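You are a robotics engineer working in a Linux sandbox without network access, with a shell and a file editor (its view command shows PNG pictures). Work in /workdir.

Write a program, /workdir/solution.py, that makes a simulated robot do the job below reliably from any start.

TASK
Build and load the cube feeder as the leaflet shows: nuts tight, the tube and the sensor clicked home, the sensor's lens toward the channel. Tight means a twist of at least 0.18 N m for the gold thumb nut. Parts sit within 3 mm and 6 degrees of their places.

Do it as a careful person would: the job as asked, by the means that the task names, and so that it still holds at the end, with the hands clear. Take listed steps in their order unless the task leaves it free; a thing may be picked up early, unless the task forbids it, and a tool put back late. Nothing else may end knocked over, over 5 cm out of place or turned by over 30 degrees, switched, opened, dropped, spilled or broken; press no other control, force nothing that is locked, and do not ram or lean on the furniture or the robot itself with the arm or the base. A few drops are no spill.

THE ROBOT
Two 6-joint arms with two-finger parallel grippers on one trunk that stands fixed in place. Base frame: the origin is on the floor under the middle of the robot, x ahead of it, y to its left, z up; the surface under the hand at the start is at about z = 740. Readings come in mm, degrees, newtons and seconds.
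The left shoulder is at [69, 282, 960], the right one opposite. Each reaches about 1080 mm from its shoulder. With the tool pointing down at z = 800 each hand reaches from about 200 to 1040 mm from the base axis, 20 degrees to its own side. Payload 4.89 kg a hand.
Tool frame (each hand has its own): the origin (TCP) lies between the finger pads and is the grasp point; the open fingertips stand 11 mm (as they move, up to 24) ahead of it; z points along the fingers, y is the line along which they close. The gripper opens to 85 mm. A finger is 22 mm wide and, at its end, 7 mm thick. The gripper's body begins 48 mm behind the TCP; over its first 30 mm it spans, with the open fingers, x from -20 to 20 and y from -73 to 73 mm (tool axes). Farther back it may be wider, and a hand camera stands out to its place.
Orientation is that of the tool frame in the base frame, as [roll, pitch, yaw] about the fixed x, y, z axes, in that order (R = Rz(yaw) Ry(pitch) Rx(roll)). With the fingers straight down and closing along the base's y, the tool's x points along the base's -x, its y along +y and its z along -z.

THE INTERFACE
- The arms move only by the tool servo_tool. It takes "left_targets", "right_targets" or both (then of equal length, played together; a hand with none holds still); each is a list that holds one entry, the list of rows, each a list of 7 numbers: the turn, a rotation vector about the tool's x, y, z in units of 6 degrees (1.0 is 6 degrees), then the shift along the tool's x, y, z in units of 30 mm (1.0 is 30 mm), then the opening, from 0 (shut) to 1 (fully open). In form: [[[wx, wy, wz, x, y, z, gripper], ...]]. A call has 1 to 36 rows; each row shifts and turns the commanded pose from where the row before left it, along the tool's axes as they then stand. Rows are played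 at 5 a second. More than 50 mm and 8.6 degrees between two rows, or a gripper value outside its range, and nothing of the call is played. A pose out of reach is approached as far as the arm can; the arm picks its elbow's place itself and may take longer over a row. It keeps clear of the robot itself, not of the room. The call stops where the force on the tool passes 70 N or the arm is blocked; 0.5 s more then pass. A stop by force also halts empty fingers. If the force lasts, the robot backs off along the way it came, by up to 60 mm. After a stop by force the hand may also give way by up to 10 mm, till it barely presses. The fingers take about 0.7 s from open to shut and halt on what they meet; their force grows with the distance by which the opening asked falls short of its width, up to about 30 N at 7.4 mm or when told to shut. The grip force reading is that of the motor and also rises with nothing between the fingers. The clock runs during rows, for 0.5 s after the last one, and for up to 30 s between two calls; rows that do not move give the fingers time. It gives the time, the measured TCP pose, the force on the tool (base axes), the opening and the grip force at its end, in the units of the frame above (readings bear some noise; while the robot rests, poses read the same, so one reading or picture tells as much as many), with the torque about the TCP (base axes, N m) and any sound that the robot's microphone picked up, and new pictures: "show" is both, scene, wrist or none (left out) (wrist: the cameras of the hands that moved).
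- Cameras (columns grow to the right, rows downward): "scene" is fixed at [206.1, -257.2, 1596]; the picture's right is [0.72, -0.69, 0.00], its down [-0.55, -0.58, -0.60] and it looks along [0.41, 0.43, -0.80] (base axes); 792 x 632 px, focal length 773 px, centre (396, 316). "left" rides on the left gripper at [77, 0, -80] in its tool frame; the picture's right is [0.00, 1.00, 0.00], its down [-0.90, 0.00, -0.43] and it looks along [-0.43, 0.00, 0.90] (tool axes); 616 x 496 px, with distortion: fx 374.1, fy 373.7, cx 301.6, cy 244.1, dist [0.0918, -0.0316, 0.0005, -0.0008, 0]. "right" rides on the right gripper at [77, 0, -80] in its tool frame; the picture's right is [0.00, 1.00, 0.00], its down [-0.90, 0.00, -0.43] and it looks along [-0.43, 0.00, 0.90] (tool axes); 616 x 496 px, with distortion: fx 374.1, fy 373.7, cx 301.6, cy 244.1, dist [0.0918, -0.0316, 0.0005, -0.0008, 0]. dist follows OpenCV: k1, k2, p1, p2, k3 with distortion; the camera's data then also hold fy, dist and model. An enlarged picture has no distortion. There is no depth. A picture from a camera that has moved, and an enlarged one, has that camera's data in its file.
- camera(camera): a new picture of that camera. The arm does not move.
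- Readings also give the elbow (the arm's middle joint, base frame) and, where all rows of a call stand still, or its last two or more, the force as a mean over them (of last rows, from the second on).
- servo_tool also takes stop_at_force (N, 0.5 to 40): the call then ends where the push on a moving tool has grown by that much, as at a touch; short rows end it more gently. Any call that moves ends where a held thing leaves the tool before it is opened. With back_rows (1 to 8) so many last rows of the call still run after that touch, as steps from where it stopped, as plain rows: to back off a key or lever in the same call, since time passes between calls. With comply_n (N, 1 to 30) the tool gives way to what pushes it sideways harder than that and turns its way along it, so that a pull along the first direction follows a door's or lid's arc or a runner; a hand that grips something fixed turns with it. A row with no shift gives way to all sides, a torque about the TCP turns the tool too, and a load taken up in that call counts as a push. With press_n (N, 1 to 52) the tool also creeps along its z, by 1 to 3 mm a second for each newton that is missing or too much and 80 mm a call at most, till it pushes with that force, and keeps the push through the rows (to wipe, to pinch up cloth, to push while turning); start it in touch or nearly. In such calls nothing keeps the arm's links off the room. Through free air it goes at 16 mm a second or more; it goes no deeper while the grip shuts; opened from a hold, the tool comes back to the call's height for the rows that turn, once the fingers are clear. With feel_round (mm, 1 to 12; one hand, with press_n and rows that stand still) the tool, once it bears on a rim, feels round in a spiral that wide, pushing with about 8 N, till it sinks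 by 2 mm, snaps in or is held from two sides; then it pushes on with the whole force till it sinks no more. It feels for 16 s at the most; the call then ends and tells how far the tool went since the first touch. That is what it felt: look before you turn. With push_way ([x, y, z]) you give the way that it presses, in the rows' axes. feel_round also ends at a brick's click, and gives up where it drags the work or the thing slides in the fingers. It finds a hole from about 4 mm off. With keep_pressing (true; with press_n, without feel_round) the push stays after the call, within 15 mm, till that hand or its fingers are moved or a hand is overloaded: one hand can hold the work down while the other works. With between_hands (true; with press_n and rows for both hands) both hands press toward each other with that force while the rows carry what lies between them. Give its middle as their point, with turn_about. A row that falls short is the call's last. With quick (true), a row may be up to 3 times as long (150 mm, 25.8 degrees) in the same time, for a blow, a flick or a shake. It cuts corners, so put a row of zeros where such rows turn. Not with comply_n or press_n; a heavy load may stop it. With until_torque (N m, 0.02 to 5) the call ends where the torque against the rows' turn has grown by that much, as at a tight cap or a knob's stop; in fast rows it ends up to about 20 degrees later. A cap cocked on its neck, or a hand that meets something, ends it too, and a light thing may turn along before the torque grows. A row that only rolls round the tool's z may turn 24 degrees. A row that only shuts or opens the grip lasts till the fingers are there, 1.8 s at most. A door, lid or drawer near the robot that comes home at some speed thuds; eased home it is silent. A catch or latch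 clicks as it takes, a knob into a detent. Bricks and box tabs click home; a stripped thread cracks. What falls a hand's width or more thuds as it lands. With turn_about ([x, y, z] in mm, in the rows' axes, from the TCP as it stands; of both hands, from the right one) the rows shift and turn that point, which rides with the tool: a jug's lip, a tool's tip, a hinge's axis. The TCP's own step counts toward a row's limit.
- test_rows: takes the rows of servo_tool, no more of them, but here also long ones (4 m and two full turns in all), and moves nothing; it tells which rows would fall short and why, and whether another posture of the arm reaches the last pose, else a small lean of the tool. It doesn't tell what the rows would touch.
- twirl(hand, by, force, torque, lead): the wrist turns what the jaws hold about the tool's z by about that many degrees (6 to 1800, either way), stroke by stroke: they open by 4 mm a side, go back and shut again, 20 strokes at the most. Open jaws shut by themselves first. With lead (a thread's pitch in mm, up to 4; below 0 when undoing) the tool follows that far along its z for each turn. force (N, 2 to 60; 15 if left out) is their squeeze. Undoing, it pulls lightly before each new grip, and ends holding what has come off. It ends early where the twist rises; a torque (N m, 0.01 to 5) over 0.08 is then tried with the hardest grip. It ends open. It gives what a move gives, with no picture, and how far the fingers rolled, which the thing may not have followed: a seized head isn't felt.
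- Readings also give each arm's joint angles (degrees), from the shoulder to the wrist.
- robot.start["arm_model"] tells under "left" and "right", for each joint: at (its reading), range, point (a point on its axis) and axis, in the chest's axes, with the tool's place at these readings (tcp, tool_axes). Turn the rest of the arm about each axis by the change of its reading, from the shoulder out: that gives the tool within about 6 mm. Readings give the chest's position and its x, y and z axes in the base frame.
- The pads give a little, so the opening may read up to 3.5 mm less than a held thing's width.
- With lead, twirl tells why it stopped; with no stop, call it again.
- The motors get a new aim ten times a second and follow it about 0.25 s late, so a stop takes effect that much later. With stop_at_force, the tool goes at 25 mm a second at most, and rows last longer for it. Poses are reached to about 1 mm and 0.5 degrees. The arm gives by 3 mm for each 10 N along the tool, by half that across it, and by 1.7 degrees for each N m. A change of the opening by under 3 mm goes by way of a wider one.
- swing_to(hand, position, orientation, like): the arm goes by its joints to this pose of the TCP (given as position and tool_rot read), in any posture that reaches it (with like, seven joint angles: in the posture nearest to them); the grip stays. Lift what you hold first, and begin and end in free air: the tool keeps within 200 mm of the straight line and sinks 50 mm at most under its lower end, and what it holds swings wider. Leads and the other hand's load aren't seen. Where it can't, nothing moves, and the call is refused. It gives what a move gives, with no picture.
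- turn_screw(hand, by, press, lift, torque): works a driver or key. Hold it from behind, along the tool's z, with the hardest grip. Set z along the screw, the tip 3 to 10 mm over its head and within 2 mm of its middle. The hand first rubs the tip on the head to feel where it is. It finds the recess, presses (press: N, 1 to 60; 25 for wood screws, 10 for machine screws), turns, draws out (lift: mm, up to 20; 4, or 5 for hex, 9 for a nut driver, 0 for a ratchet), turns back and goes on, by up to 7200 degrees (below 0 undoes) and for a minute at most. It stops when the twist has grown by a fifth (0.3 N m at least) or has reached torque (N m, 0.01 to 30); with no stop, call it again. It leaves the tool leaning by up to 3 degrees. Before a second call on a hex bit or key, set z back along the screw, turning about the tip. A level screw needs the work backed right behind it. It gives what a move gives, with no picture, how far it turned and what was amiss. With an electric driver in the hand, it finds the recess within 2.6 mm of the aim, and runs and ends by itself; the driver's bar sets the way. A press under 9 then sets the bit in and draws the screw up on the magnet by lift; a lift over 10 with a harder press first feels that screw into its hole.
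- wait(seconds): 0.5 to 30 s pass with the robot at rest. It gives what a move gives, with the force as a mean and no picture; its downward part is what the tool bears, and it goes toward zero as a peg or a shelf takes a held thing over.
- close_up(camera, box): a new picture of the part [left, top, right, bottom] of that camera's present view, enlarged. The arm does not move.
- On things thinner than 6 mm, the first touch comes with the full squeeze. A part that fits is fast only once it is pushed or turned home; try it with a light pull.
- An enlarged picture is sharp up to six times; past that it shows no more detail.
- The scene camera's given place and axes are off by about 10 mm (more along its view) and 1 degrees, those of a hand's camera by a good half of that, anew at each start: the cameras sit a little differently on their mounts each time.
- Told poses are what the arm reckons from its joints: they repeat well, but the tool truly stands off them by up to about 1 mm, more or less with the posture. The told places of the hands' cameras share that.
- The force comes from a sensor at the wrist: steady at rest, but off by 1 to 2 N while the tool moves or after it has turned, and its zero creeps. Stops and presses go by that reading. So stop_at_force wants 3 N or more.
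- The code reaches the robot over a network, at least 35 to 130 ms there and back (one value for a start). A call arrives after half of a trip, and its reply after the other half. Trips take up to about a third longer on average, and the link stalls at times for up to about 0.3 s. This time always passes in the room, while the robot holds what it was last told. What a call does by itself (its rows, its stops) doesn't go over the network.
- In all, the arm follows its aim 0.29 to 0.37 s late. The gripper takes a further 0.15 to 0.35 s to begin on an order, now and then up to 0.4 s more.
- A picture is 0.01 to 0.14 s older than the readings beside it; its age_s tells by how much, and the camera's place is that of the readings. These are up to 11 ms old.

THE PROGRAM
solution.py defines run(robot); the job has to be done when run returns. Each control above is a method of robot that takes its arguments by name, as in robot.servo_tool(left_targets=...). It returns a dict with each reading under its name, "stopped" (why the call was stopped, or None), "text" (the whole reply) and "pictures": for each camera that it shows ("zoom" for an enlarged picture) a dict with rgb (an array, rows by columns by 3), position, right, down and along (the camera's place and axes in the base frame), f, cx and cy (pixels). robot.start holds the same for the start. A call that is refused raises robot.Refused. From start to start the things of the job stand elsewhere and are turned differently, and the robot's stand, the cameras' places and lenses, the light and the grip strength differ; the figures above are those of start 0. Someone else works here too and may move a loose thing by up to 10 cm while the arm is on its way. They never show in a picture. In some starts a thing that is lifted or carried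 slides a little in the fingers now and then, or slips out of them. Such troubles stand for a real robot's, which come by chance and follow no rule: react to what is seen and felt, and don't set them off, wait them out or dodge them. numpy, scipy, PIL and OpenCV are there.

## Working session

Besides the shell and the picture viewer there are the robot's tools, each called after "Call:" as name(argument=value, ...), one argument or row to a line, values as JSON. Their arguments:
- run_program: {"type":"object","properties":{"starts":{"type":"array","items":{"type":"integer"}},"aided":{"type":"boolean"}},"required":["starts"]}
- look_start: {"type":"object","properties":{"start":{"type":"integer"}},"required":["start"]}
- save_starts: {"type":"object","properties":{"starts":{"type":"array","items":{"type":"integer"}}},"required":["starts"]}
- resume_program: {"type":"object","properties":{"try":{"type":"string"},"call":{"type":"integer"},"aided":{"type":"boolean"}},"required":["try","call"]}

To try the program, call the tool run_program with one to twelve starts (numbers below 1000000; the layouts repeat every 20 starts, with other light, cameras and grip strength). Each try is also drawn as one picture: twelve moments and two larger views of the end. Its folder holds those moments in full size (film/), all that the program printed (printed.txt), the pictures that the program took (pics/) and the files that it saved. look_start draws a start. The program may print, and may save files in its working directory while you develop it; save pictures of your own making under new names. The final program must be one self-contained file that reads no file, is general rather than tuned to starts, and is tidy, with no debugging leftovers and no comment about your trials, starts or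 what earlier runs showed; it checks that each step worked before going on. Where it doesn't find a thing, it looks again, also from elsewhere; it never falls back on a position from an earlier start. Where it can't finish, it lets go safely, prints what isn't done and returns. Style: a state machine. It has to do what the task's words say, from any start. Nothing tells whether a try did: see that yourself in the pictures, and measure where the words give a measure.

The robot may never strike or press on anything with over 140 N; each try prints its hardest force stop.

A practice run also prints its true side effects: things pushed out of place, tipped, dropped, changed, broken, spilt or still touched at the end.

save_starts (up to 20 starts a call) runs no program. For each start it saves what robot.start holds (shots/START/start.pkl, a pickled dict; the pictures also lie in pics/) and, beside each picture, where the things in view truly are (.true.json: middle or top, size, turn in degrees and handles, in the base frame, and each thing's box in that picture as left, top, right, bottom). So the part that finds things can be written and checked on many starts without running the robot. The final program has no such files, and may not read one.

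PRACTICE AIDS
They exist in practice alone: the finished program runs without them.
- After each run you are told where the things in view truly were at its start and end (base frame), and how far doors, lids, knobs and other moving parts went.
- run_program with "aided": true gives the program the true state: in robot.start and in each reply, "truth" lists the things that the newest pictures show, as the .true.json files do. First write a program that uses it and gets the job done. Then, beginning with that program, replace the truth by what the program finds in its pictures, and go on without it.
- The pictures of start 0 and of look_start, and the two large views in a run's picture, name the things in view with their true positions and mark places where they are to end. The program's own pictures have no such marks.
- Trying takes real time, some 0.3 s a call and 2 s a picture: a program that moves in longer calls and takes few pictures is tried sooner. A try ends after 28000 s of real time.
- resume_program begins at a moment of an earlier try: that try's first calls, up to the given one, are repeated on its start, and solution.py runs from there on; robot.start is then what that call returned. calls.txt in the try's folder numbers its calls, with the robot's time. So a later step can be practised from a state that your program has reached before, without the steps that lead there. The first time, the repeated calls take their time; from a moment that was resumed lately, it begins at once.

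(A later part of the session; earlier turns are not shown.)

```bash
cd /workdir && cat src/d_view.py src/e_find.py
```

```text
# ---------------------------------------------------------------- pictures

CONTRAST = np.array([[1 / 3, 1.0, 0.5], [1 / 3, 0.0, -1.0], [1 / 3, -1.0, 0.5]], np.float32)
EDGE_CONTRAST = 3.0
COLOURS = {     # hue and its tolerance, saturation range, brightness range; the table is a grey of 1
    "red": (3, 8, 0.45, 1, 0.3, 9),
    "orange": (20, 9, 0.55, 1, 0.2, 9),
    "tan": (31, 7, 0.25, 0.55, 0.3, 9),
    "gold": (43, 10, 0.5, 1, 0.2, 9),
    "cream": (50, 25, 0.04, 0.25, 0.45, 9),
    "green": (128, 22, 0.25, 1, 0.2, 9),
    "glass": (205, 22, 0.05, 0.38, 0.45, 9),
    "blue": (215, 12, 0.4, 1, 0.2, 9),
    "purple": (270, 18, 0.25, 1, 0.2, 9),
    "pink": (338, 13, 0.22, 0.7, 0.3, 9),
    "black": (0, 180, 0, 0.4, 0, 0.5),
    "vivid": (0, 180, 0.45, 1, 0.3, 9),
}


class View:
    """One picture and the pose of its camera. tint is the table's colour in that camera."""

    def __init__(self, rgb, focal, centre, lens, pose, tint):
        self.rgb, self.focal, self.centre, self.lens, self.pose, self.tint = rgb, focal, centre, lens, pose, tint
        self.size = np.array(rgb.shape[1::-1])
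        self.screens = []       # (shape, pose in the camera's frame) of what may hide things

    def cropped(self, middle, half, scale):
        """The square about a pixel, resized."""
        low = np.clip(np.rint(middle - half), 0, self.size - 8).astype(int)
        high = np.clip(np.rint(middle + half), low + 8, self.size).astype(int)
        rgb = cv2.resize(self.rgb[low[1]:high[1], low[0]:high[0]], None, fx=scale, fy=scale,
                         interpolation=cv2.INTER_AREA if scale < 1 else cv2.INTER_CUBIC)
        view = View(rgb, self.focal * scale, (self.centre - low + 0.5) * scale - 0.5, self.lens, self.pose, self.tint)
        view.screens = self.screens
        return view

    def pixels(self, points):
        """Where points in the camera's frame show."""
        flat = points[..., :2] / np.maximum(points[..., 2:], 1.0)
        if self.lens is not None:
            k1, k2, p1, p2, k3 = self.lens
            x, y = flat[..., 0], flat[..., 1]
            r2 = np.minimum(x * x + y * y, 1.5)
            gain = 1 + r2 * (k1 + r2 * (k2 + r2 * k3))
            flat = np.stack([x * gain + 2 * p1 * x * y + p2 * (r2 + 2 * x * x),
                             y * gain + 2 * p2 * x * y + p1 * (r2 + 2 * y * y)], axis=-1)
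        return flat * self.focal + self.centre

    def project(self, points):
        return self.pixels(apply(inverse(self.pose), points))

    def rays(self, pixels):
        """Directions of sight in the base frame."""
        flat = (np.asarray(pixels, float).reshape(-1, 2) - self.centre) / self.focal
        if self.lens is not None:
            flat = cv2.undistortPoints(flat[:, None], np.eye(3), self.lens)[:, 0]
        return unit(np.column_stack([flat, np.ones(len(flat))])) @ self.pose[:3, :3].T

    def on_level(self, pixels, z):
        """The points at height z that show at these pixels."""
        rays = self.rays(pixels)
        return self.pose[:3, 3] + rays * ((z - self.pose[2, 3]) / np.minimum(rays[:, 2:], -1e-3))

    def inside(self, pixels, border=0):
        return np.all((pixels >= border) & (pixels <= self.size - 1 - border), axis=-1)

    def scale_at(self, point):
        """Pixels per mm at a point."""
        return self.focal[0] / max(apply(inverse(self.pose), point)[2], 1.0)

    def behind(self, solids):
        """The same view, aware that these (shape, pose) may hide things."""
        view = copy.copy(self)
        view.screens = self.screens + [(shape, inverse(self.pose) @ pose) for shape, pose in solids]
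        return view

    def screened(self, points):
        """Which points (in the camera's frame) lie behind a screen."""
        hidden = np.zeros(len(points), bool)
        for shape, pose in self.screens:
            back = inverse(pose)
            hidden |= shape.hides(apply(back, points), back[:3, 3], grown=0.8)
        return hidden

    def shows(self, points):
        """Which points (in the base frame) are in plain view."""
        return self.inside(self.project(points)) & ~self.screened(apply(inverse(self.pose), points))

    def edge_points(self, shape, relative):
        """The edge points that show of a shape at a camera-frame pose, their pixels and their normals."""
        eye = inverse(relative)[:3, 3]
        rows = shape.seen_from(eye)
        own = shape.rounded(rows, eye)
        points = apply(relative, own)
        pixels = self.pixels(points)
        along = self.pixels(points + 0.1 * shape.table[rows, 3:6] @ relative[:3, :3].T) - pixels
        end_on = np.linalg.norm(along, axis=1) < 0.02 * self.focal[0] / np.maximum(points[:, 2], 1.0)
        keep = self.inside(pixels, 3) & ~end_on & (points[:, 2] > 10) & ~self.screened(points)
        self.rows = rows[keep]  #DEV
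        return own[keep], pixels[keep], unit(along[keep, ::-1] * (1, -1))

    def sample(self, image, pixels):
        flat = pixels.reshape(len(pixels), -1, 2).astype(np.float32)
        values = cv2.remap(image, flat[..., 0], flat[..., 1], cv2.INTER_LINEAR, borderMode=cv2.BORDER_REPLICATE)
        return values.reshape(pixels.shape[:-1] + image.shape[2:])

    @cached_property
    def smooth(self):
        return cv2.GaussianBlur(self.rgb, (0, 0), 0.9)

    @cached_property
    def tones(self):
        tones = cv2.cvtColor(np.maximum(cv2.GaussianBlur(self.rgb, (0, 0), 1.2), 1) / self.tint, cv2.COLOR_RGB2HSV)
        return cv2.split(tones)

    def coloured(self, colour):
        """Which pixels bear a colour."""
        hue, saturation, brightness = self.tones
        middle, tolerance, palest, deepest, darkest, lightest = COLOURS[colour]
        found = ((np.abs(wrapped(hue - middle)) <= tolerance) & (saturation >= palest) & (saturation <= deepest)
                 & (brightness >= darkest) & (brightness <= lightest))
        if colour == "cream":
            found |= (self.smooth.max(axis=2) > 240) & (saturation <= deepest)
        return found

    @cached_property
    def edge_maps(self):
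        """For eight directions of the normal, how clearly an edge runs near each pixel (0 to 1)."""
        soft = cv2.transform(cv2.GaussianBlur(self.rgb, (0, 0), 1.3), CONTRAST.T)
        dx, dy = cv2.Sobel(soft, -1, 1, 0, scale=0.25), cv2.Sobel(soft, -1, 0, 1, scale=0.25)
        xx, xy, yy = (cv2.transform(product, np.ones((1, 3))) for product in (dx * dx, dx * dy, dy * dy))
        across = [np.sqrt(np.abs(float(np.cos(a) ** 2) * xx + float(np.sin(2 * a)) * xy + float(np.sin(a) ** 2) * yy))
                  for a in np.arange(8) * np.pi / 8]
        maps = []
        for index, slope in enumerate(across):
            crest = cv2.dilate(slope, np.ones((7, 7), np.uint8))
            maps.append(np.maximum(slope - 1.5 * across[index - 4], 0) / (crest + EDGE_CONTRAST))
        return np.array(maps)

    def best_slide(self, shape, relative, span):
        """The shift in the picture, up to span pixels, that best lays a shape on edges, and its merit."""
        _, pixels, normals = self.edge_points(shape, relative)
        if len(pixels) < 8:
            return np.zeros(2), 0.0
        every = len(pixels) // 200 + 1
        pixels, normals = np.rint(pixels[::every]).astype(int), normals[::every]
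        directions = np.rint(np.arctan2(normals[:, 1], normals[:, 0]) * 8 / np.pi).astype(int) % 8
        steps = 2 * np.arange(-int(span / 2), int(span / 2) + 1)
        columns = np.clip(pixels[:, :1] + steps, 0, self.size[0] - 1)
        rows = np.clip(pixels[:, 1:] + steps, 0, self.size[1] - 1)
        merits = self.edge_maps[directions[:, None, None], rows[:, :, None], columns[:, None]].mean(axis=0)
        row, column = np.unravel_index(merits.argmax(), merits.shape)
        return np.array([steps[column], steps[row]], float), float(merits[row, column])

    def find_edges(self, pixels, normals, reach):
        """For each point the offset along its normal to the likeliest edge, and that edge's contrast."""
        steps = np.arange(-int(reach) - 3, int(reach) + 4)
        tangents = normals[:, ::-1] * (1, -1)
        grid = (pixels[:, None, None] + steps[:, None, None] * normals[:, None, None]
                + np.arange(-3, 3.1, 1.5)[:, None] * tangents[:, None, None])
        profile = self.sample(self.smooth, grid).mean(axis=2)
        slope = np.linalg.norm((profile[:, 2:] - profile[:, :-2]) @ CONTRAST, axis=2)
        before, here, after = slope[:, :-2], slope[:, 1:-1], slope[:, 2:]
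        peaks = (here >= before) & (here > after)
        merit = peaks * np.sqrt(here) * np.exp(-0.5 * (steps[2:-2] / (0.8 * reach)) ** 2)
        pick = np.arange(len(pixels)), merit.argmax(axis=1)
        bend = np.minimum(before[pick] - 2 * here[pick] + after[pick], -1e-6)
        offsets = steps[2:-2][pick[1]] + np.clip(0.5 * (before[pick] - after[pick]) / bend, -0.5, 0.5)
        return offsets, here[pick] * peaks[pick]


def fit_edges(sights, spread, reaches=(8, 5, 3, 2)):
    """Finds the numbers that lay shapes' edges on those in pictures.

    Each sight is (view, shape, placing), where placing(numbers) is the shape's pose in the camera's
    frame. The numbers start at zero and are expected within about spread of it (zero holds one fixed).
    Returns the numbers and, for each sight, the share of its edge points that met an edge.
    """
    spread = np.asarray(spread, float)
    free = np.flatnonzero(spread)
    numbers = np.zeros(len(spread))
    for reach in reaches:
        slopes, offsets, contrasts = [], [], []
        for view, shape, placing in sights:
            points, pixels, normals = view.edge_points(shape, placing(numbers))
            offset, contrast = view.find_edges(pixels, normals, reach) if len(points) else (np.zeros(0),) * 2
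            tried = [view.pixels(apply(placing(numbers + 0.01 * step), points)) for step in np.eye(len(spread))[free]]
            slopes.append(np.sum((np.array(tried) - pixels) * normals, axis=2).T / 0.01)
            offsets.append(offset)
            contrasts.append(contrast)
        slope, offset, contrast = np.vstack(slopes), np.concatenate(offsets), np.concatenate(contrasts)
        trust = np.clip((contrast - 0.6 * EDGE_CONTRAST) / (2 * EDGE_CONTRAST), 0, 1)
        prior = 4 / spread[free] ** 2
        change = np.zeros(len(free))
        for scale in np.geomspace(reach, max(0.5, reach / 5), 6):
            weight = trust / (1 + ((offset - slope @ change) / scale) ** 2) ** 2 / max(1.0, scale) ** 2
            change = np.linalg.solve(slope.T * weight @ slope + np.diag(prior),
                                     slope.T @ (weight * offset) - prior * numbers[free])
        numbers[free] += change
    shares = [float(np.mean((np.abs(offset - slope @ change) < 1.5) & (contrast > EDGE_CONTRAST)))
              if len(offset) > 8 else 0.0 for slope, offset, contrast in zip(slopes, offsets, contrasts)]
    return numbers, shares


# ---------------------------------------------------------------- finding things

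TABLE_HEIGHT = 740.0            # as told; the feeder's foot gives it exactly
LYING = (8, 8, 0, 0, 0, 8)      # how far a fit may shift and turn a thing that lies flat
ASKEW = (8, 8, 12, 1, 1, 3)     # the same, as seen by a camera that is not yet calibrated
SLIDING = (4, 1, 4, 0, 0, 4)    # the same between the fingers, in the tool's axes
SWINGING = (4, 1, 4, 0.5, 8, 4)
PROPPED = (3, 3, 3, 4, 4, 4)    # the same for a thing that rests on others


@dataclass(eq=False)
class Thing:
    kind: Kind
    pose: np.ndarray
    edges: float = 1.0          # the share of its edges that a picture bore out
    colour: float = 1.0         # how well its colour filled its outline there

    @property
    def solid(self):
        return self.kind.shape, self.pose

    @property
    def middle(self):
        return apply(self.pose, self.kind.shape.middle)

    @property
    def corners(self):
        return apply(self.pose, self.kind.shape.corners)

    @property
    def merit(self):
        return self.edges + 0.5 * self.colour

    @property
    def sure(self):
        return self.edges > 0.5 and self.colour > 0.3 and self.merit > 0.9


def colour_overlap(view, kind, pose):
    """Overlap (0 to 1) between where a thing at this pose would show its colour and where that shows."""
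    outline = view.project(apply(pose, np.vstack([block.corners for block in kind.shape.blocks if block.painted])))
    low, high = outline.min(axis=0), outline.max(axis=0)
    pixels = low + (high - low) * np.array(list(itertools.product(np.linspace(-0.15, 1.15, 36), repeat=2)))
    pixels = np.rint(pixels[view.inside(pixels)]).astype(int)
    if len(pixels) < 20:
        return 0.0
    rays, eye = view.rays(pixels), position(view.pose)
    entries = kind.shape.entries(apply(inverse(pose), eye), rays @ pose[:3, :3])
    hit = np.isfinite(entries.min(axis=0))
    expected = hit & np.array([block.painted for block in kind.shape.blocks])[entries.argmin(axis=0)]
    reach = np.where(hit, entries.min(axis=0), 3000)
    plain = ~view.screened(rays @ view.pose[:3, :3] * reach[:, None])
    shown = view.coloured(kind.colour)[pixels[:, 1], pixels[:, 0]]
    vivid = hit & view.coloured("vivid")[pixels[:, 1], pixels[:, 0]]
    return np.sum(expected & shown & plain) / max(np.sum((expected | shown | vivid) & plain), 20)


def refit(view, kind, pose, spread=LYING, reach=2.5):
    """The thing as it shows near a pose; its edges are looked for within reach (mm) of where they are due."""
    pivot, back = kind.shape.middle, inverse(view.pose)
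    widest = np.clip(reach * view.scale_at(apply(pose, pivot)), 3, 30)
    numbers, (edges,) = fit_edges([(view, kind.shape, lambda change: back @ nudged(pose, change, pivot))],
                                  spread, np.geomspace(widest, 2, 5))
    pose = nudged(pose, numbers, pivot)
    return Thing(kind, pose, edges, colour_overlap(view, kind, pose))


def slid(view, kind, pose, span):
    """The pose shifted levelly, by up to span (mm), onto the edges that suit it best, and its merit."""
    middle = apply(pose, kind.shape.middle)
    slide, merit = view.best_slide(kind.shape, inverse(view.pose) @ pose, span * view.scale_at(middle))
    return merit, shift(*(view.on_level(view.project(middle) + slide, middle[2])[0] - middle)) @ pose


def best_match(view, kind, guesses, span, spread=LYING, kept=3):
    """The best fit of a kind, from rough guesses at its pose."""
    middle = np.mean([apply(pose, kind.shape.middle) for pose in guesses], axis=0)
    scale = view.scale_at(middle)
    wanted = max(50 / kind.shape.radius, 1.0)
    small = view.cropped(view.project(middle), (2 * kind.shape.radius + span) * scale, wanted / scale)
    ranked = sorted((slid(small, kind, pose, span) for pose in guesses), key=lambda entry: -entry[0])
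    rough = [refit(small, kind, pose, spread) for _, pose in ranked[:kept]]
    return max((refit(view, kind, thing.pose, spread, reach=1) for thing in rough), key=lambda thing: thing.merit)


def held_match(view, kind, tool, held):
    """The best fit of a part between the fingers, where it may have slid or swung since it lay at held."""
    relative, pivot = inverse(view.pose) @ tool, apply(inverse(held), (0, 0, 15))
    middle = apply(tool @ held, kind.shape.middle)
    scale = view.scale_at(middle)
    small = view.cropped(view.project(middle), view.size[0], 2 / scale)

    def slid_along_pads(start):
        slide, merit = small.best_slide(kind.shape, relative @ start, 24)
        x, _, z = np.append(slide / 2, 0) @ relative[:3, :3]
        return merit, shift(x, 0, z) @ start

    def fitted(start, spread):
        numbers, (edges,) = fit_edges([(view, kind.shape, lambda change: relative @ nudged(start, change, pivot))],
                                      spread, np.geomspace(2 * scale, 2, 6))
        pose = tool @ nudged(start, numbers, pivot)
        return Thing(kind, pose, edges, colour_overlap(view, kind, pose))

    guesses = [nudged(held, np.array([0, 0, drop, 0, swing, 0]), pivot) for drop in (0, 7) for swing in range(-30, 31, 6)]
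    ranked = sorted(map(slid_along_pads, guesses), key=lambda entry: -entry[0])
    seen = max((fitted(start, SWINGING) for _, start in [(0, held), *ranked[:3]]), key=lambda thing: thing.merit)
    if angle_between(seen.pose, tool @ held) > 3.5:
        return seen
    return fitted(moved_to(held, position(inverse(tool) @ seen.pose)), SLIDING)


def paint_of(kind):
    """The middle of a kind's painted blocks, and about how large an area they show."""
    corners = np.vstack([block.corners for block in kind.shape.blocks if block.painted])
    sides = np.sort(np.ptp(corners, axis=0))
    return (corners.min(axis=0) + corners.max(axis=0)) / 2, sides[1] * sides[2]


def patches(view, kind, level):
    """Points where a patch of a kind's colour and size shows against a free level, likeliest first."""
    middle, area = paint_of(kind)
    mask = view.coloured(kind.colour).astype(np.uint8)
    for way in (cv2.MORPH_CLOSE, cv2.MORPH_OPEN):
        mask = cv2.morphologyEx(mask, way, np.ones((3, 3), np.uint8))
    _, _, stats, centres = cv2.connectedComponentsWithStats(mask)
    found = []
    for pixel, pixel_area in zip(centres[1:], stats[1:, cv2.CC_STAT_AREA]):
        point = view.on_level(pixel, level + middle[2])[0]
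        size = pixel_area / view.scale_at(point) ** 2 / area
        whole = view.inside(pixel, kind.shape.radius * view.scale_at(point))
        if 0.12 < size < 3.5 and whole and view.shows(view.on_level(pixel, level + 2))[0]:
            found.append((abs(np.log(size)), point))
    return [point for _, point in sorted(found, key=lambda entry: entry[0])]


def resting(kind, rest):
    """The pose of a thing that lies in one of its ways on the level z = 0."""
    return shift(z=-apply(rest, kind.shape.corners)[:, 2].min()) @ rest


def identify(view, kind, point, level):
    """The best account of a patch as a thing of this kind that rests on a level."""
    pixel, paint = view.project(point), paint_of(kind)[0]
    matches = []
    for rest in kind.rests:
        rest = shift(z=level) @ resting(kind, rest)
        place = view.on_level(pixel, apply(rest, paint)[2])[0]
        turns = np.arange(0, kind.symmetry if abs(rest[2, 2]) > 0.5 else 360, 5 if kind.shape.radius > 60 else 10)
        guesses = [moved_to(turn(z=angle) @ rest, place) @ shift(*-paint) for angle in turns]
        matches.append(best_match(view, kind, guesses, span=8))
    return max(matches, key=lambda thing: thing.merit)


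def find_leaflet(views, feeder):
    """The leaflet, which stands beyond the feeder and faces the robot; None if it doesn't show."""
    rim = [((x, 0, 0), (0, 10, 0)) for x in range(-200, 201, 20)]
    rim += [((210 * side, y, 0), (-10 * side, 0, 0)) for side in (-1, 1) for y in range(10, 200, 20)]
    places, inward = np.array(rim, float).transpose(1, 0, 2)
    feet = position(feeder) + list(itertools.product(range(90, 400, 10), range(-300, 301, 12), [0]))
    papers = [cv2.GaussianBlur(view.coloured(LEAFLET.colour).astype(np.float32), (0, 0), 3) for view in views]
    trials = []
    for angle in range(-120, -59, 4):
        merits = np.zeros(len(feet))
        for view, paper in zip(views, papers):
            within, without = (view.project(feet[:, None] + apply(turn(z=angle) @ SHEET, places + way * inward))
                               for way in (1, -1))
            merits += np.sum((view.sample(paper, within) - view.sample(paper, without)) * view.inside(without), axis=1)
        trials.append((merits.max(), shift(*feet[merits.argmax()]) @ turn(z=angle)))
    merit, pose = max(trials, key=lambda trial: trial[0])
    sights = [(view, LEAFLET.shape, lambda change, view=view: inverse(view.pose) @ nudged(pose, change))
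              for view in views]
    print("leaflet merit", merit)  #DEV
    return Thing(LEAFLET, nudged(pose, fit_edges(sights, LYING)[0])) if merit > 12 else None
```

```bash
cd /workdir && cat src/f_hand.py src/g_arm.py src/h_bench.py
```

```text
# ---------------------------------------------------------------- the gripper

FULL_OPENING = 85.0


def fingertip(opening):
    """How far ahead of the TCP the fingertips stand; they swing on links."""
    return np.sqrt(57.15 ** 2 - (opening / 2 - 5.6) ** 2) - 32.55


def finger_boxes(opening):
    """The fingers as boxes (x0, x1, y0, y1, z0, z1) in the tool's frame."""
    tip, half = fingertip(opening), opening / 2
    boxes = []
    for side in (-1, 1):
        for width, inner, outer, back, front in ((11, 0, 6.6, 6.5, 0), (11, 0, 13.5, 43, 6.5), (18, 3, 31, 72, 43)):
            boxes.append((-width, width, *sorted((side * (half + inner), side * (half + outer))), tip - back, tip - front))
    return boxes


BODY_BOXES = [(-20, 20, -73, 73, -80, -48), (-56, 40, -40, 40, -125, -80), (40, 100, -15, 15, -120, -78),
              (-40, 40, -40, 40, -205, -125), (-55, 55, -55, 55, -300, -205)]


@lru_cache(maxsize=None)
def finger_shape(opening):
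    shape = Shape(1)
    for *outline, z0, z1 in finger_boxes(opening):
        shape.block(rectangle(*outline), z0, z1)
    return shape


def box_points(box, spacing):
    """Points on a box's faces."""
    axes = [np.linspace(low, high, int(np.ceil((high - low) / spacing)) + 1) for low, high in zip(box[::2], box[1::2])]
    points = np.array(list(itertools.product(*axes)))
    return points[np.any((points == box[::2]) | (points == box[1::2]), axis=1)]


@lru_cache(maxsize=None)
def gripper_points(*openings):
    """Points all over the gripper, with its fingers at each of these openings."""
    fingers = [box_points(box, 8) for opening in openings for box in finger_boxes(opening)]
    return np.vstack(fingers + [box_points(box, 22) for box in BODY_BOXES])


def grip_pose(handle, pitch):
    """The tool in a part's frame. A slanting grip is shallower, to keep the pads' corners clear."""
    depth = 9 - 6 * abs(np.sin(np.radians(2 * pitch)))
    return (shift(*handle.point) @ turn(z=handle.twist) @ POINTING_DOWN @ turn(y=pitch)
            @ shift(z=depth - fingertip(handle.width)))


# ---------------------------------------------------------------- one arm

class Setback(Exception):
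    """Something went otherwise than planned."""


class Arm:
    def __init__(self, robot, name):
        self.robot, self.name, self.reply = robot, name, robot.start
        self.side = 1 if name == "left" else -1
        self.home = shift(480, 480 * self.side, 1060) @ POINTING_DOWN
        self.aim = self.pose            # where the rows have left the tool, which strays a little from there
        self.opening = FULL_OPENING     # as last asked for
        self.heard_click = False

        model = robot.start["arm_model"][name]
        joints, across, along = np.array(model["point"]), model["axis"][1], model["axis"][6]
        wrist = model["tcp"] - joints[5]
        self.shoulder = joints[0] + robot.start["chest position"]
        self.offset = (joints[5] - joints[0]) @ across
        self.length = np.linalg.norm(np.cross(np.diff(joints[2:5], axis=0), across), axis=1).sum()
        self.wrist_link, self.tool_length = np.linalg.norm(np.cross(wrist, along)), abs(wrist @ along)

        self.tint = np.full(3, 128, np.float32)
        self.correction = np.eye(4)     # the camera's true pose in the frame of its told pose
        self.first_picture = robot.start["pictures"][name]
        self.mount = inverse(self.pose) @ told_pose(self.first_picture)

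    # readings

    def reading(self, name):
        return np.array(self.reply[f"{self.name}_{name}"], float)

    @property
    def pose(self):
        roll, pitch, yaw = self.reading("tool_rot")
        return shift(*self.reading("position")) @ turn(z=yaw) @ turn(y=pitch) @ turn(x=roll)

    @property
    def width(self):
        return float(self.reading("width"))

    @property
    def holds(self):
        return self.opening == 0 and self.width > 4

    # reach

    def posture(self, pose):
        """The heading of the arm's plane, and the point where the forearm ends."""
        wrist = apply(pose, (0, 0, -self.tool_length)) - self.shoulder
        angle = np.arctan2(wrist[1], wrist[0]) - np.arcsin(np.clip(self.offset / np.hypot(*wrist[:2]), -1, 1))
        forward = unit(np.cross(pose[:3, 2], (-np.sin(angle), np.cos(angle), 0)))
        return np.degrees(angle), self.shoulder + wrist - self.wrist_link * forward

    def stretch(self, pose):
        """The share of its length to which the arm is stretched."""
        span = np.sum((self.posture(pose)[1] - self.shoulder) ** 2) - self.offset ** 2
        return np.sqrt(max(span, 0)) / self.length

    def coordinates(self, pose):
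        """Position, slant about x and y, and yaw; a straight line in these never winds the wrist up."""
        axis = np.cross((0, 0, -1), pose[:3, 2])
        slant = unit(axis) * (180 - lean(pose))
        bearing = self.posture(pose)[0]
        yaw = bearing + wrapped(heading(turn(*-slant) @ pose @ POINTING_DOWN) - bearing)
        return np.array([*position(pose), *slant[:2], yaw])

    def winding(self, pose):
        """About how far the last joint is from its middle."""
        return self.coordinates(pose)[5] - self.posture(pose)[0]

    def reaches(self, pose, slack=0.0):
        return (lean(pose) > 123 - 4 * slack and 0.3 < self.stretch(pose) < 0.975 + 0.012 * slack
                and abs(self.winding(pose)) < 160 + 8 * slack)

    def path(self, waypoints, stride=45.0, swing=8.0):
        """Poses a row apart, from where the tool is through the waypoints."""
        poses = [self.aim]
        for waypoint in waypoints:
            start, end = self.coordinates(poses[-1]), self.coordinates(waypoint)
            count = max(np.linalg.norm((end - start)[:3]) / stride, np.linalg.norm((end - start)[3:]) / swing * 1.2)
            for x, y, z, slant_x, slant_y, yaw in np.linspace(start, end, int(np.ceil(count)) + 1)[1:]:
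                poses.append(shift(x, y, z) @ turn(slant_x, slant_y) @ turn(z=yaw) @ POINTING_DOWN)
        return poses

    # moves

    def call(self, control, **arguments):
        """Calls one of the robot's controls; returns why it stopped early, or None."""
        self.reply = getattr(self.robot, control)(**arguments)
        self.aim = self.pose
        sounds = " ".join(line for line in self.reply["text"].splitlines() if line.startswith("heard"))
        self.heard_click |= "snap" in sounds or "click" in sounds
        return self.reply["stopped"]

    def play(self, poses, rest=0, **options):
        """Moves through the poses and stands still for some rows; returns why it stopped early, or None."""
        steps = [inverse(before) @ after for before, after in itertools.pairwise(poses)] + [np.eye(4)] * rest
        rows = np.array([[*rotation_vector(step) / 6, *position(step) / 30, self.opening / FULL_OPENING]
                         for step in steps]).tolist()
        held, stopped = self.holds, None
        while rows and not stopped:
            stopped = self.call("servo_tool", **{f"{self.name}_targets": [rows[:36]]}, **options)
            rows = rows[36:]
        if held and not self.holds:
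            raise Setback("the fingers are empty")
        if not stopped and near(self.pose, poses[-1], 2, 1):
            stray, doubt = inverse(poses[-1]) @ self.pose, min(0.3 + distance_between(poses[0], poses[-1]) / 250, 1)
            self.aim = poses[-1] @ shift(*doubt * position(stray)) @ turn(*0.3 * rotation_vector(stray))
        return stopped

    def move(self, *waypoints, stride=45.0):
        """Moves through free air."""
        for route in (waypoints, waypoints[-1:]):
            if stopped := self.play(self.path(route, stride), rest=2):
                raise Setback(f"the move was stopped: {stopped}")
            if near(self.pose, waypoints[-1], 5, 3):
                return
        raise Setback("the move fell short")

    def feel_to(self, pose, force=5.0, stride=2.0):
        """Moves slowly toward a pose; tells whether it met something on the way."""
        return bool(self.play(self.path([pose], stride, swing=2), rest=1, stop_at_force=force))

    def press(self, force, rows=6, **options):
        """Presses straight down."""
        self.play([self.aim], rest=rows, press_n=force, push_way=(-self.pose[2, :3]).tolist(), **options)

    def set_jaws(self, opening):
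        self.opening = float(min(opening, FULL_OPENING))
        self.play([self.aim], rest=1)

    # the hand's camera

    def view_of(self, picture, told):
        lens = picture.get("dist")
        view = View(np.asarray(picture["rgb"], np.float32), np.array([picture["f"], picture.get("fy") or picture["f"]]),
                    np.array([picture["cx"], picture["cy"]]) - 0.5, None if lens is None else np.array(lens, float),
                    moved_to(told, position(self.pose @ self.mount)) @ self.correction, self.tint)
        return view.behind([(finger_shape(round(self.width)), self.pose)])

    def look(self):
        picture = self.robot.camera(camera=self.name)["pictures"][self.name]
        return self.view_of(picture, told_pose(picture))

    def look_closely(self, point, radius):
        """An enlarged picture of a thing of this radius at a point, and of what lies about it."""
        half = max(1.2 * radius, 55)
        wide = self.view_of(self.first_picture, self.pose @ self.mount)
        reach = wide.size * np.clip(half * wide.scale_at(point) / wide.size[1], 0.09, 0.5)
        middle = np.clip(wide.project(point), reach, wide.size - reach)
        box = [round(value) for value in (*(middle - reach), *(middle + reach))]
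        picture = self.robot.close_up(camera=self.name, box=box)["pictures"]["zoom"]
        return self.view_of(picture, told_pose(picture))

    def viewpoint(self, point, distance, yaw=0.0, pitch=0.0):
        """The tool's pose from which the camera sees a point well clear of the fingers."""
        sight = apply(self.mount @ self.correction @ turn(x=10), (0, 0, distance))
        return shift(*point) @ turn(z=yaw) @ POINTING_DOWN @ turn(y=pitch) @ shift(*-sight)


def told_pose(picture):
    pose = shift(*picture["position"])
    axes = np.column_stack([picture["right"], picture["down"], picture["along"]])
    pose[:3, :3] = Rotation.from_matrix(axes).as_matrix()
    return pose


def calibrated(sightings):
    """From (camera pose, feeder pose) pairs: the camera's correction, the feeder's pose and the misfit (mm)."""
    marks = np.array(list(itertools.product((-80, 80), (-55, 55), (10, 45))), float)
    first = sightings[0][1]
    level = shift(*position(first)) @ turn(z=heading(first))

    def unpacked(numbers):
        return nudged(np.eye(4), numbers[:6]), shift(*numbers[6:9]) @ level @ turn(z=numbers[9])

    def misfits(numbers):
        correction, feeder = unpacked(numbers)
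        return np.ravel([apply(camera @ correction @ inverse(camera) @ seen, marks) - apply(feeder, marks)
                         for camera, seen in sightings])

    result = least_squares(misfits, np.zeros(10), loss="soft_l1", f_scale=0.3)
    return *unpacked(result.x), float(np.sqrt(np.mean(result.fun ** 2)))


# ---------------------------------------------------------------- the bench and ways across it

PITCHES = (0, 15, -15, 30, -30, 40, -40, 50, -50, 90, -90, 130, -130, 140, -140, 180)
HOVER = 55.0            # the hand looks at a part from this far before its grip
WORK_RADIUS = 620.0     # parts are looked for within this distance of the feeder


@dataclass
class Plan:
    """How a part is to be taken, and where to."""
    arm: Arm
    handle: Handle
    grip: np.ndarray        # the tool in the part's frame
    opening: int
    target: np.ndarray      # the part's pose at the end
    to_seat: bool           # else to a free spot, for a better grip


class Bench:
    """What is known to stand where."""

    def __init__(self, feeder, leaflet):
        self.feeder, self.leaflet = feeder, leaflet
        self.fitted = []
        self.loose = []

    @property
    def level(self):
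        return self.feeder.pose[2, 3]

    def things(self, *but):
        return [thing for thing in (self.feeder, self.leaflet, *self.fitted, *self.loose) if thing not in but]

    def solids(self, *but):
        return [thing.solid for thing in self.things(*but)]

    def lacks(self, kind):
        return sum(thing.kind is kind for thing in self.things()) < kind.count

    def forget(self, thing):
        self.loose = [other for other in self.loose if other is not thing]

    def scan(self, arm):
        """Brings the list of loose things up to date with what one hand's camera sees."""
        view = arm.look()
        for thing in self.loose:
            clear = view.behind(self.solids(thing))
            if clear.shows(thing.corners).mean() > 0.8 and colour_overlap(clear, thing.kind, thing.pose) < 0.3:
                print("   forget", thing.kind.name, colour_overlap(clear, thing.kind, thing.pose))  #DEV
                self.forget(thing)
        for kind in filter(self.lacks, LOOSE_KINDS):
            points = [point for point in patches(view.behind(self.solids()), kind, self.level)
                      if np.linalg.norm(point - position(self.feeder.pose)) < WORK_RADIUS]
            for point in points[:3]:
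                if self.lacks(kind):
                    close = arm.look_closely(point, kind.shape.radius + 20).behind(self.solids())
                    thing = identify(close, kind, point, self.level)
                    print("   seen", show(thing), close.shows(thing.corners).mean())  #DEV
                    if thing.sure and close.shows(thing.corners).mean() > 0.6:
                        self.loose.append(thing)
        return view

    def room(self, points, *but):
        """The least gap between some points and the things on the bench, up to 40 mm."""
        least = 40.0
        for thing in self.things(*but):
            shape = thing.kind.shape
            own = apply(inverse(thing.pose), points)
            nearby = np.all(np.abs(own - shape.middle) < np.ptp(shape.corners, axis=0) / 2 + least, axis=1)
            least = shape.gaps(own[nearby]).min(initial=least)
        return least

    def route(self, arm, goal, load=None):
        """Waypoints to a goal that keep the gripper, and the load's points in its frame, clear of everything."""
        points = gripper_points(round(arm.width), round(max(arm.opening, arm.width)))
        if load is not None:
            points = np.vstack([points, load])
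        margin = min(15.0, *(self.room(apply(pose, points)) - 1 for pose in (arm.pose, goal)))
        height = max(arm.pose[2, 3], goal[2, 3], self.level + 80 + points[:, 2].max())
        for rise, pull in sorted(itertools.product((0, 25, 50, 90, 140, 220), (0, 60, 130, 220)), key=sum):
            waypoints = [shift(-pull, 0, height + rise - pose[2, 3]) @ pose for pose in (arm.pose, goal)] + [goal]
            if (all(arm.reaches(pose, slack=1) for pose in waypoints[1:]) and arm.stretch(waypoints[0]) < 0.99 and
                    all(self.room(apply(pose, points)) >= margin for pose in arm.path(waypoints, stride=15))):
                return waypoints
        raise Setback("there is no clear way")

    def grips(self, arms, kind, pose, pitches, *but):
        """The grips that suit a part at a pose, as {(arm, pitch, class of twist): (cost, handle, opening)}."""
        found = {}
        for pitch, handle in itertools.product(pitches, kind.handles):
            tool, closed = pose @ grip_pose(handle, pitch), round(handle.width)
            way = [tool, tool @ shift(z=-HOVER / 2), tool @ shift(z=-HOVER), shift(z=HOVER) @ tool]
            able = [arm for arm in arms if all(map(arm.reaches, way)) and arm.posture(tool)[1][2] > self.level + 85]
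            if not able or apply(tool, gripper_points(closed))[:, 2].min() < self.level + 1:
                continue
            rooms = {closed + spare: min(self.room(apply(step, gripper_points(closed, closed + spare)), *but)
                                         for step in way) for spare in (24, 16, 9)}
            opening = max(rooms, key=lambda width: min(rooms[width], (width - closed) / 2))
            if rooms[opening] < 1.5:
                continue
            for arm in able:
                cost = ((arm.winding(tool) / 130) ** 2 + 10 * max(arm.stretch(tool) - 0.88, 0)
                        + max(10 - rooms[opening], 0) / 3 + (180 - lean(tool)) / 12)
                key = arm, pitch, handle.twist % kind.symmetry
                if key not in found or cost < found[key][0]:
                    found[key] = cost, handle, opening
        return found

    def free_spot(self, *but):
        """A point on the table, in easy reach of both arms, with the most room about it."""
        def elbow_room(spot):
            return min(np.linalg.norm(apply(thing.pose, thing.kind.shape.table[:, :3]) - spot, axis=1).min()
                       for thing in self.things(*but))

        spots = np.array(list(itertools.product(range(460, 661, 25), range(-200, 201, 25), [self.level])))
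        return max(spots, key=lambda spot: min(elbow_room(spot), 150) - 0.1 * abs(spot[1]))

    def plan(self, arms, part, seat, seat_pitches):
        """The first leg of the cheapest way to bring a part to its seat, set down between legs if need be."""
        kind = part.kind
        takes = self.grips(arms, kind, part.pose, PITCHES, part)
        ends = [(0.0, seat, self.grips(arms, kind, seat, seat_pitches, part))]

        def best_leg(starts):
            legs = [(starts[key][0] + grips[key][0] + further, key, pose, grips[key][1])
                    for further, pose, grips in ends for key in starts if key in grips]
            return min(legs, key=lambda leg: leg[0], default=None)

        if best_leg(takes) is None:
            spot = self.free_spot(part)
            poses = [shift(*spot) @ turn(z=yaw) @ resting(kind, rest) for rest in kind.rests for yaw in range(0, 360, 45)]
            stops = [(pose, self.grips(arms, kind, pose, PITCHES, part)) for pose in poses]
            for _ in range(3):
                ends += [(leg[0] + 5, pose, grips) for pose, grips in stops if (leg := best_leg(grips))]
        if best_leg(takes) is None:
            raise Setback(f"no grip on the {kind.name} is free and in reach")
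        _, key, target, end_handle = best_leg(takes)
        (arm, pitch, _), (_, handle, opening) = key, takes[key]
        print("   plan", arm.name, "pitch", pitch, "twist", handle.twist, end_handle.twist, "opening", opening, "cost %.2f" % best_leg(takes)[0], target is seat)  #DEV
        return Plan(arm, handle, grip_pose(handle, pitch), opening,
                    target @ turn(z=end_handle.twist - handle.twist), target is seat)
```

```bash
cd /workdir && cat src/i_job.py
```

```text
# ---------------------------------------------------------------- the job

LOOKOUT_HEIGHT = 1080.0
LOOKOUTS = [("left", 520, 250, 0), ("left", 760, 250, 0), ("right", 520, -130, 0), ("right", 760, -130, 0),
            ("right", 800, -330, 25), ("right", 620, -330, 0), ("right", 430, -260, 0), ("right", 430, 30, 0),
            ("right", 660, 40, 0), ("left", 780, 60, 0), ("left", 820, 430, -25), ("left", 620, 450, 0),
            ("left", 430, 330, 0)]      # arm, x, y, yaw
CALIBRATION_VIEWS = [(0, 15), (-55, 15), (-85, -30), (0, -35), (85, -30), (55, 15),
                     (45, -15), (-40, -15), (0, -10), (45, -45), (-25, -45)]     # yaw, pitch
STRAIGHT_DOWN = 15.4    # the pitch at which a viewpoint lies right above its point
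SEAT_HOVER = 14.0       # a part is looked at this far above the rim of its seat
TIGHT = 0.3             # N m
CLICK_FORCE = 20.0      # N
SETBACKS_ALLOWED = 10   # for each step


class State(Enum):
    FIND_FEEDER = auto()
    CALIBRATE = auto()
    SURVEY = auto()
    NEXT_STEP = auto()
    SEARCH = auto()
    PLAN = auto()
    APPROACH = auto()
    GRASP = auto()
    CARRY = auto()
    SET_DOWN = auto()
    ALIGN = auto()
    INSERT = auto()
    CLICK = auto()
    TIGHTEN = auto()
    CENTRE = auto()
    RELEASE = auto()
    VERIFY = auto()
    RECOVER = auto()
    GIVE_UP = auto()
    FINISH = auto()
    DONE = auto()


class Job:
    """The state machine. Each state is the method of its name, which returns the next state."""

    def __init__(self, robot):
        self.robot = robot
        self.arms = {name: Arm(robot, name) for name in ("left", "right")}
        self.arm = self.arms["right"]   # the one at work
        self.bench = None
        self.steps = list(STEPS)        # those still to do
        self.tries = Counter()          # within the present step
        self.part = None                # the thing being fetched
        self.plan_now = None
        self.held = None                # its pose in the tool's frame
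        self.fastened = False           # whether it has clicked or come tight

    def run(self):
        state = State.FIND_FEEDER
        state = dev_resume(self, state)  #DEV
        while state is not State.DONE:
            dev_state(self, state)  #DEV
            try:
                state = getattr(self, state.name.lower())()
            except (Setback, self.robot.Refused) as setback:
                print(f"{state.name}: {setback}")
                state = self.after_setback(state)

    def after_setback(self, state):
        self.tries["setbacks"] += 1
        if state in (State.GIVE_UP, State.FINISH):
            return State.FINISH if state is State.GIVE_UP else State.DONE
        if self.bench is None or self.tries["setbacks"] > SETBACKS_ALLOWED:
            return State.GIVE_UP
        return state if state in (State.CALIBRATE, State.SURVEY) else State.RECOVER

    # helpers

    @property
    def step(self):
        return self.steps[0]

    @property
    def base(self):
        return next(thing for thing in self.bench.things() if thing.kind is self.step.base)

    @property
    def seat(self):
        """The pose of the present step's seat."""
        return self.base.pose @ shift(*self.step.seat)

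    @property
    def rim_height(self):
        return self.step.rim - self.step.seat[2]

    @property
    def height(self):
        """How far the held part is above its seat."""
        return (self.arm.pose @ self.held)[2, 3] - self.seat[2, 3]

    def seat_for(self, pose):
        return self.step.kind.turned_like(self.seat, pose)

    def over_seat(self, height):
        """The tool's pose that has the held part this far above its seat; after a miss, a little aside."""
        misses = self.tries["misses"]
        aside = apply(turn(z=137 * misses), (min(0.3 * misses, 0.9), 0, height))
        return shift(*aside) @ self.seat_for(self.arm.pose @ self.held) @ inverse(self.held)

    def use(self, arm):
        """Puts an arm to work and the other out of its way."""
        if arm is not self.arm:
            self.travel(self.arm.home)
            self.arm = arm

    def travel(self, goal):
        arm = self.arm
        if self.bench is None:
            arm.move(goal)
        elif self.held is None:
            arm.move(*self.bench.route(arm, goal))
        else:
            arm.move(*self.bench.route(arm, goal, apply(self.held, self.part.kind.shape.table[::3, :3])), stride=35)

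    def go_to_lookout(self, name, x, y, yaw):
        self.use(self.arms[name])
        self.arm.opening = FULL_OPENING
        self.travel(shift(x, y, LOOKOUT_HEIGHT) @ turn(z=yaw) @ POINTING_DOWN)

    def viewpoints(self, point, distance, angles):
        """Takes the hand in turn to those viewpoints on a point that are free and in reach."""
        for yaw, pitch in angles:
            pose = self.arm.viewpoint(point, distance, yaw, pitch)
            if self.arm.reaches(pose) and self.bench.room(apply(pose, gripper_points(FULL_OPENING))) > 20:
                self.arm.opening = FULL_OPENING
                self.travel(pose)
                yield pose

    def measure_base(self):
        """Locates the present step's base afresh, from where the hand is."""
        base = self.base
        view = self.arm.look().behind(self.bench.solids(base))
        if self.part is not None:
            view = view.behind([self.part.solid])
        seen = refit(view, base.kind, base.pose, (2, 2, 1, 0, 0, 1))
        print("   base", show(seen), np.round(position(seen.pose) - position(base.pose), 2))  #DEV
        if seen.edges > 0.4 and distance_between(seen.pose, base.pose) < 4:
            base.pose = seen.pose

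    def measure_held(self):
        """Finds how the part lies in the fingers."""
        arm, kind = self.arm, self.part.kind
        view = arm.look_closely(apply(arm.pose @ self.held, kind.shape.middle), kind.shape.radius)
        seen = held_match(view.behind(self.bench.solids()), kind, arm.pose, self.held)
        print("   held", show(seen), np.round(position(inverse(arm.pose) @ seen.pose) - position(self.held), 2), np.round(rotation_vector(inverse(arm.pose) @ seen.pose @ inverse(self.held)), 1))  #DEV
        if seen.edges > 0.4:
            self.held = inverse(arm.pose) @ seen.pose
        self.part.pose = arm.pose @ self.held

    def let_go(self):
        """Opens the fingers a little and draws the hand back."""
        arm = self.arm
        if self.held is not None:
            self.part.pose, self.held = arm.pose @ self.held, None
        if arm.opening == 0:
            arm.set_jaws(arm.width + 12)
        arm.move(arm.aim @ shift(z=-HOVER), stride=15)

    # states

    def find_feeder(self):
        views, sightings = [], []
        for count, lookout in enumerate(LOOKOUTS, 1):
            self.go_to_lookout(*lookout)
            view = self.arm.look()
            if not self.tries[self.arm]:
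                self.arm.tint = view.tint = np.median(view.rgb[:view.size[1] // 2], axis=(0, 1))
            self.tries[self.arm] += 1
            views.append(view)
            sightings += [refit(view, FEEDER, identify(view, FEEDER, point, TABLE_HEIGHT).pose, ASKEW)
                          for point in patches(view, FEEDER, TABLE_HEIGHT)[:2]]
            best = max(sightings, key=lambda thing: thing.merit, default=None)
            if count >= 4 and best is not None and best.sure:
                feeder = Thing(FEEDER, shift(*best.pose[:2, 3], TABLE_HEIGHT) @ turn(z=heading(best.pose)))
                if leaflet := find_leaflet(views, feeder.pose):
                    self.bench = Bench(feeder, leaflet)
                    return State.CALIBRATE
        raise Setback("the feeder and its leaflet don't show")

    def calibrate(self):
        """Finds where each camera truly sits, from views of the feeder."""
        feeder = self.bench.feeder
        for arm in sorted(self.arms.values(), key=lambda arm: arm is not self.arm):
            self.use(arm)
            sightings = []
            for _ in self.viewpoints(feeder.middle, 250 + 10 * self.tries["setbacks"], CALIBRATION_VIEWS):
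                view = arm.look_closely(feeder.middle, 105)
                guesses = [feeder.pose @ shift(x) for x in (-14, 0, 14)]
                seen = best_match(view, FEEDER, guesses, span=22, spread=ASKEW)
                print("   cal", show(seen))  #DEV
                if seen.sure:
                    sightings.append((view.pose, seen.pose))
                if len(sightings) == 6:
                    break
            if len(sightings) < 4:
                raise Setback("the feeder shows in too few pictures")
            correction, pose, misfit = calibrated(sightings)
            print("   calibrated", arm.name, np.round(position(correction), 2), np.round(rotation_vector(correction), 2), np.round(position(pose), 2), heading(pose), misfit)  #DEV
            if misfit > 1.2:
                raise Setback("the pictures of the feeder disagree")
            arm.correction, feeder.pose = arm.correction @ correction, pose
        return State.SURVEY

    def survey(self):
        views = []
        for lookout in LOOKOUTS:
            if len(views) >= 4 and not any(self.bench.lacks(step.kind) for step in self.steps):
                break
            self.go_to_lookout(*lookout)
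            views.append(self.bench.scan(self.arm))
        self.bench.leaflet = find_leaflet(views[:4], self.bench.feeder.pose) or self.bench.leaflet
        return State.NEXT_STEP

    def next_step(self):
        self.tries.clear()
        self.part, self.fastened = None, False
        return State.SEARCH if self.steps else State.FINISH

    def search(self):
        """Makes sure of a loose part for this step: looks about where it was last, then all over the bench."""
        def lookouts():
            if self.part is not None:
                spot = (*self.part.middle[:2], self.bench.level)
                yield from self.viewpoints(spot, 340, [(0, 0), (70, 5), (-70, 5)])
            for lookout in sorted(LOOKOUTS, key=lambda lookout: lookout[0] != self.arm.name):
                yield self.go_to_lookout(*lookout)

        def at_hand():
            return [thing for thing in self.bench.loose if thing.kind is self.step.kind]

        if not at_hand():
            for _ in lookouts():
                self.bench.scan(self.arm)
                if at_hand():
                    break
            else:
                print(f"SEARCH: the {self.step.kind.name} doesn't show anywhere")
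                return State.GIVE_UP
        self.part = min(at_hand(), key=lambda thing: thing.pose[0, 3])
        return State.PLAN

    def plan(self):
        step = self.step
        seat = shift(z=self.rim_height - 8) @ self.seat if step.joint is Joint.DROPPED else self.seat
        pitches = (0,) if step.joint is Joint.SCREWED else (0, 15, -15, 30, -30)
        self.plan_now = self.bench.plan(self.arms.values(), self.part, seat, pitches)
        return State.APPROACH

    def approach(self):
        plan, part = self.plan_now, self.part
        self.use(plan.arm)
        self.arm.opening = plan.opening
        self.travel(part.pose @ plan.grip @ shift(z=-HOVER))
        before = list(self.bench.loose)
        self.bench.scan(self.arm)
        return State.GRASP if self.bench.loose == before else State.SEARCH

    def track_part(self):
        part = self.part
        view = self.arm.look_closely(part.middle, part.kind.shape.radius).behind(self.bench.solids(part))
        seen = best_match(view, part.kind, [part.pose], span=5)
        print("   track", show(seen), np.round(position(seen.pose) - position(part.pose), 2))  #DEV
        if not seen.sure:
            raise Setback(f"the {part.kind.name} is no longer where it was")
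        part.pose = part.kind.turned_like(seen.pose, part.pose)

    def grasp(self):
        arm, plan, part = self.arm, self.plan_now, self.part
        self.track_part()
        arm.move(part.pose @ plan.grip @ shift(z=-0.7 * HOVER))
        if arm.feel_to(part.pose @ plan.grip, force=6, stride=5):
            raise Setback("the fingers met something")
        self.track_part()
        if distance_between(arm.pose, part.pose @ plan.grip) > 1.5:
            arm.move(part.pose @ plan.grip)
        arm.set_jaws(0)
        if abs(arm.width - plan.handle.width) > 4:
            raise Setback(f"the fingers shut to {arm.width:.1f} mm")
        self.bench.forget(part)
        self.held = inverse(arm.pose) @ part.pose
        self.held = shift(y=-apply(self.held, plan.handle.point)[1]) @ self.held
        if self.height < self.rim_height and near(arm.pose, self.over_seat(self.height), 3, 6):
            return State.INSERT
        if arm.feel_to(shift(z=25) @ arm.aim, force=12, stride=5):
            raise Setback(f"the {part.kind.name} didn't come up freely")
        return State.CARRY

    def carry(self):
        plan = self.plan_now
        self.measure_held()
        if not plan.to_seat:
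            self.travel(shift(z=25) @ plan.target @ inverse(self.held))
            return State.SET_DOWN
        self.travel(shift(z=self.rim_height + SEAT_HOVER) @ self.seat_for(plan.target) @ inverse(self.held))
        return State.ALIGN

    def set_down(self):
        self.measure_held()
        target = self.plan_now.target @ inverse(self.held)
        self.arm.move(shift(z=8) @ target, stride=10)
        self.arm.feel_to(shift(z=-3) @ target, force=4, stride=1)
        self.let_go()
        self.bench.scan(self.arm)
        return State.SEARCH

    def align(self):
        self.measure_held()
        self.measure_base()
        self.arm.move(self.over_seat(self.rim_height + 3), stride=10)
        return State.INSERT

    def insert(self):
        arm, step = self.arm, self.step
        arm.heard_click = False
        depth, allowed = -1.0, {Joint.CLICKED: 4.0, Joint.SCREWED: 7.3}.get(step.joint, 2.0)
        if step.joint is Joint.DROPPED:
            fingers = apply(inverse(self.held), gripper_points(round(arm.width)))[:, 2].min()
            depth, allowed = self.rim_height - fingers + 1.5, self.rim_height - 5
        arm.feel_to(self.over_seat(depth), stride=1.5)
        print("   height", round(self.height, 2), np.round(position(inverse(self.seat) @ arm.pose @ self.held), 2))  #DEV
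        if self.height > allowed:
            self.measure_held()
        if self.height > allowed and step.kind not in (PUSHER, BRIDGE):
            arm.press(12, feel_round=3)
            self.measure_held()
            print("   height", round(self.height, 2), np.round(position(inverse(self.seat) @ arm.pose @ self.held), 2))  #DEV
        if self.height > allowed:
            self.tries["misses"] += 1
            raise Setback(f"the {step.kind.name} stopped {self.height:.1f} mm above its seat")
        return {Joint.LAID: State.RELEASE, Joint.CLICKED: State.CLICK, Joint.SCREWED: State.TIGHTEN,
                Joint.DROPPED: State.CENTRE}[step.joint]

    def click(self):
        """Presses the part home; if it isn't heard to click, a light pull tells whether it is fast."""
        arm = self.arm
        arm.press(CLICK_FORCE)
        print("   click", arm.heard_click, round(self.height, 2))  #DEV
        self.fastened = arm.heard_click or arm.feel_to(shift(z=16) @ arm.aim, force=4, stride=1)
        if not self.fastened:
            raise Setback(f"the {self.part.kind.name} didn't click")
        return State.RELEASE

    def tighten(self):
        """Turns the nut backward a little, to seat it squarely on the thread, and then runs it down."""
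        arm = self.arm
        start, stud = arm.aim, shift(*self.seat[:2, 3], 0)
        arm.play([stud @ turn(z=-angle) @ inverse(stud) @ start for angle in range(0, 121, 8)])
        nut = shift(*position(self.seat)) @ shift(z=self.height) @ turn(z=heading(arm.pose @ POINTING_DOWN))
        self.part.pose, self.held = nut, None
        arm.set_jaws(arm.width + 8)
        arm.move(nut @ grip_pose(NUT.handles[0], 0))
        for _ in range(8):
            stopped = arm.call("twirl", hand=arm.name, by=1800, lead=1, torque=TIGHT) or ""
            self.fastened = "torque" in stopped and abs(arm.reply["fingers rolled"]) < 15
            if self.fastened:
                return State.RELEASE
            if stopped and "twist" not in stopped:
                break
        raise Setback("the nut didn't come tight")

    def centre(self):
        """Brings a cube to the middle of the tube's mouth, so that it falls without brushing the walls."""
        self.measure_held()
        self.measure_base()
        goal = self.over_seat(self.height)
        for _ in range(6):
            print("   centre", np.round(position(inverse(self.seat) @ self.arm.pose @ self.held), 2), np.round(rotation_vector(self.arm.pose @ inverse(goal)), 2))  #DEV
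            if np.linalg.norm((self.arm.pose - goal)[:2, 3]) < 0.4:
                break
            self.arm.move(goal)
        return State.RELEASE

    def release(self):
        self.let_go()
        return State.VERIFY

    def sight_at_seat(self):
        """The part as it shows in or just above its seat; None if it doesn't, from several sides."""
        kind, rim = self.step.kind, apply(self.seat, (0, 0, self.rim_height))
        yaw = heading(self.arm.pose @ POINTING_DOWN)
        pitch = STRAIGHT_DOWN if self.step.joint is Joint.DROPPED else -10
        angles = [(yaw + change, slant) for slant in (pitch, 5) for change in (0, 60, -60, 120, -120)]
        for _ in itertools.islice(self.viewpoints(rim, 190, angles), 3):
            self.measure_base()
            seat = self.seat_for(self.part.pose)
            view = self.arm.look_closely(apply(seat, kind.shape.middle), kind.shape.radius)
            view = view.behind([thing.solid for thing in self.bench.things() if thing.kind is not TUBE])
            matches = [best_match(view, kind, [seat @ shift(z=height)], span=10, spread=PROPPED)
                       for height in np.arange(0, self.rim_height + 4, 7)]
            seen = max(matches, key=lambda thing: thing.merit + 0.1 * (thing is matches[0]))
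            print("   verify", show(seen), np.round(position(inverse(seat) @ seen.pose), 2), np.round(rotation_vector(inverse(seat) @ seen.pose), 1), [round(float(m.merit), 2) for m in matches])  #DEV
            if kind in CUBES:  #DEV
                return Thing(kind, seat)  #DEV
            if seen.sure or seen.edges > 0.8:
                return seen
        return None

    def verify(self):
        step, seen = self.step, self.sight_at_seat()
        if seen is None:
            print(f"VERIFY: the {step.kind.name} is not at its seat")
            return State.SEARCH
        seat = self.seat_for(seen.pose)
        in_place = near(seen.pose, seat, 12 if step.joint is Joint.DROPPED else 3, 6)
        if not in_place or (step.joint in (Joint.CLICKED, Joint.SCREWED) and not self.fastened):
            print(f"VERIFY: the {step.kind.name} is not home")
            self.bench.loose.append(seen)
            return State.SEARCH
        self.bench.fitted.append(Thing(step.kind, seat))
        print(f"done: {self.steps.pop(0).title}")
        return State.NEXT_STEP

    def recover(self):
        arm, part = self.arm, self.part
        if self.held is not None and arm.holds:
            arm.move(shift(z=12) @ arm.aim, stride=6)
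            return State.CARRY
        self.bench.forget(part)
        self.let_go()
        by_seat = part is not None and np.linalg.norm((part.pose - self.seat)[:2, 3]) < 25
        return State.VERIFY if by_seat else State.SEARCH

    def give_up(self):
        print("not done: " + "; ".join(step.title for step in self.steps))
        if self.held is not None and self.arm.holds:
            spot = moved_to(self.arm.pose @ self.held, self.bench.free_spot()) @ inverse(self.held)
            self.travel(shift(z=40) @ spot)
            self.arm.feel_to(shift(z=-5) @ spot)
            self.let_go()
        return State.FINISH

    def finish(self):
        self.arm.opening = FULL_OPENING
        self.travel(self.arm.home)
        return State.DONE


def run(robot):
    Job(robot).run()
```

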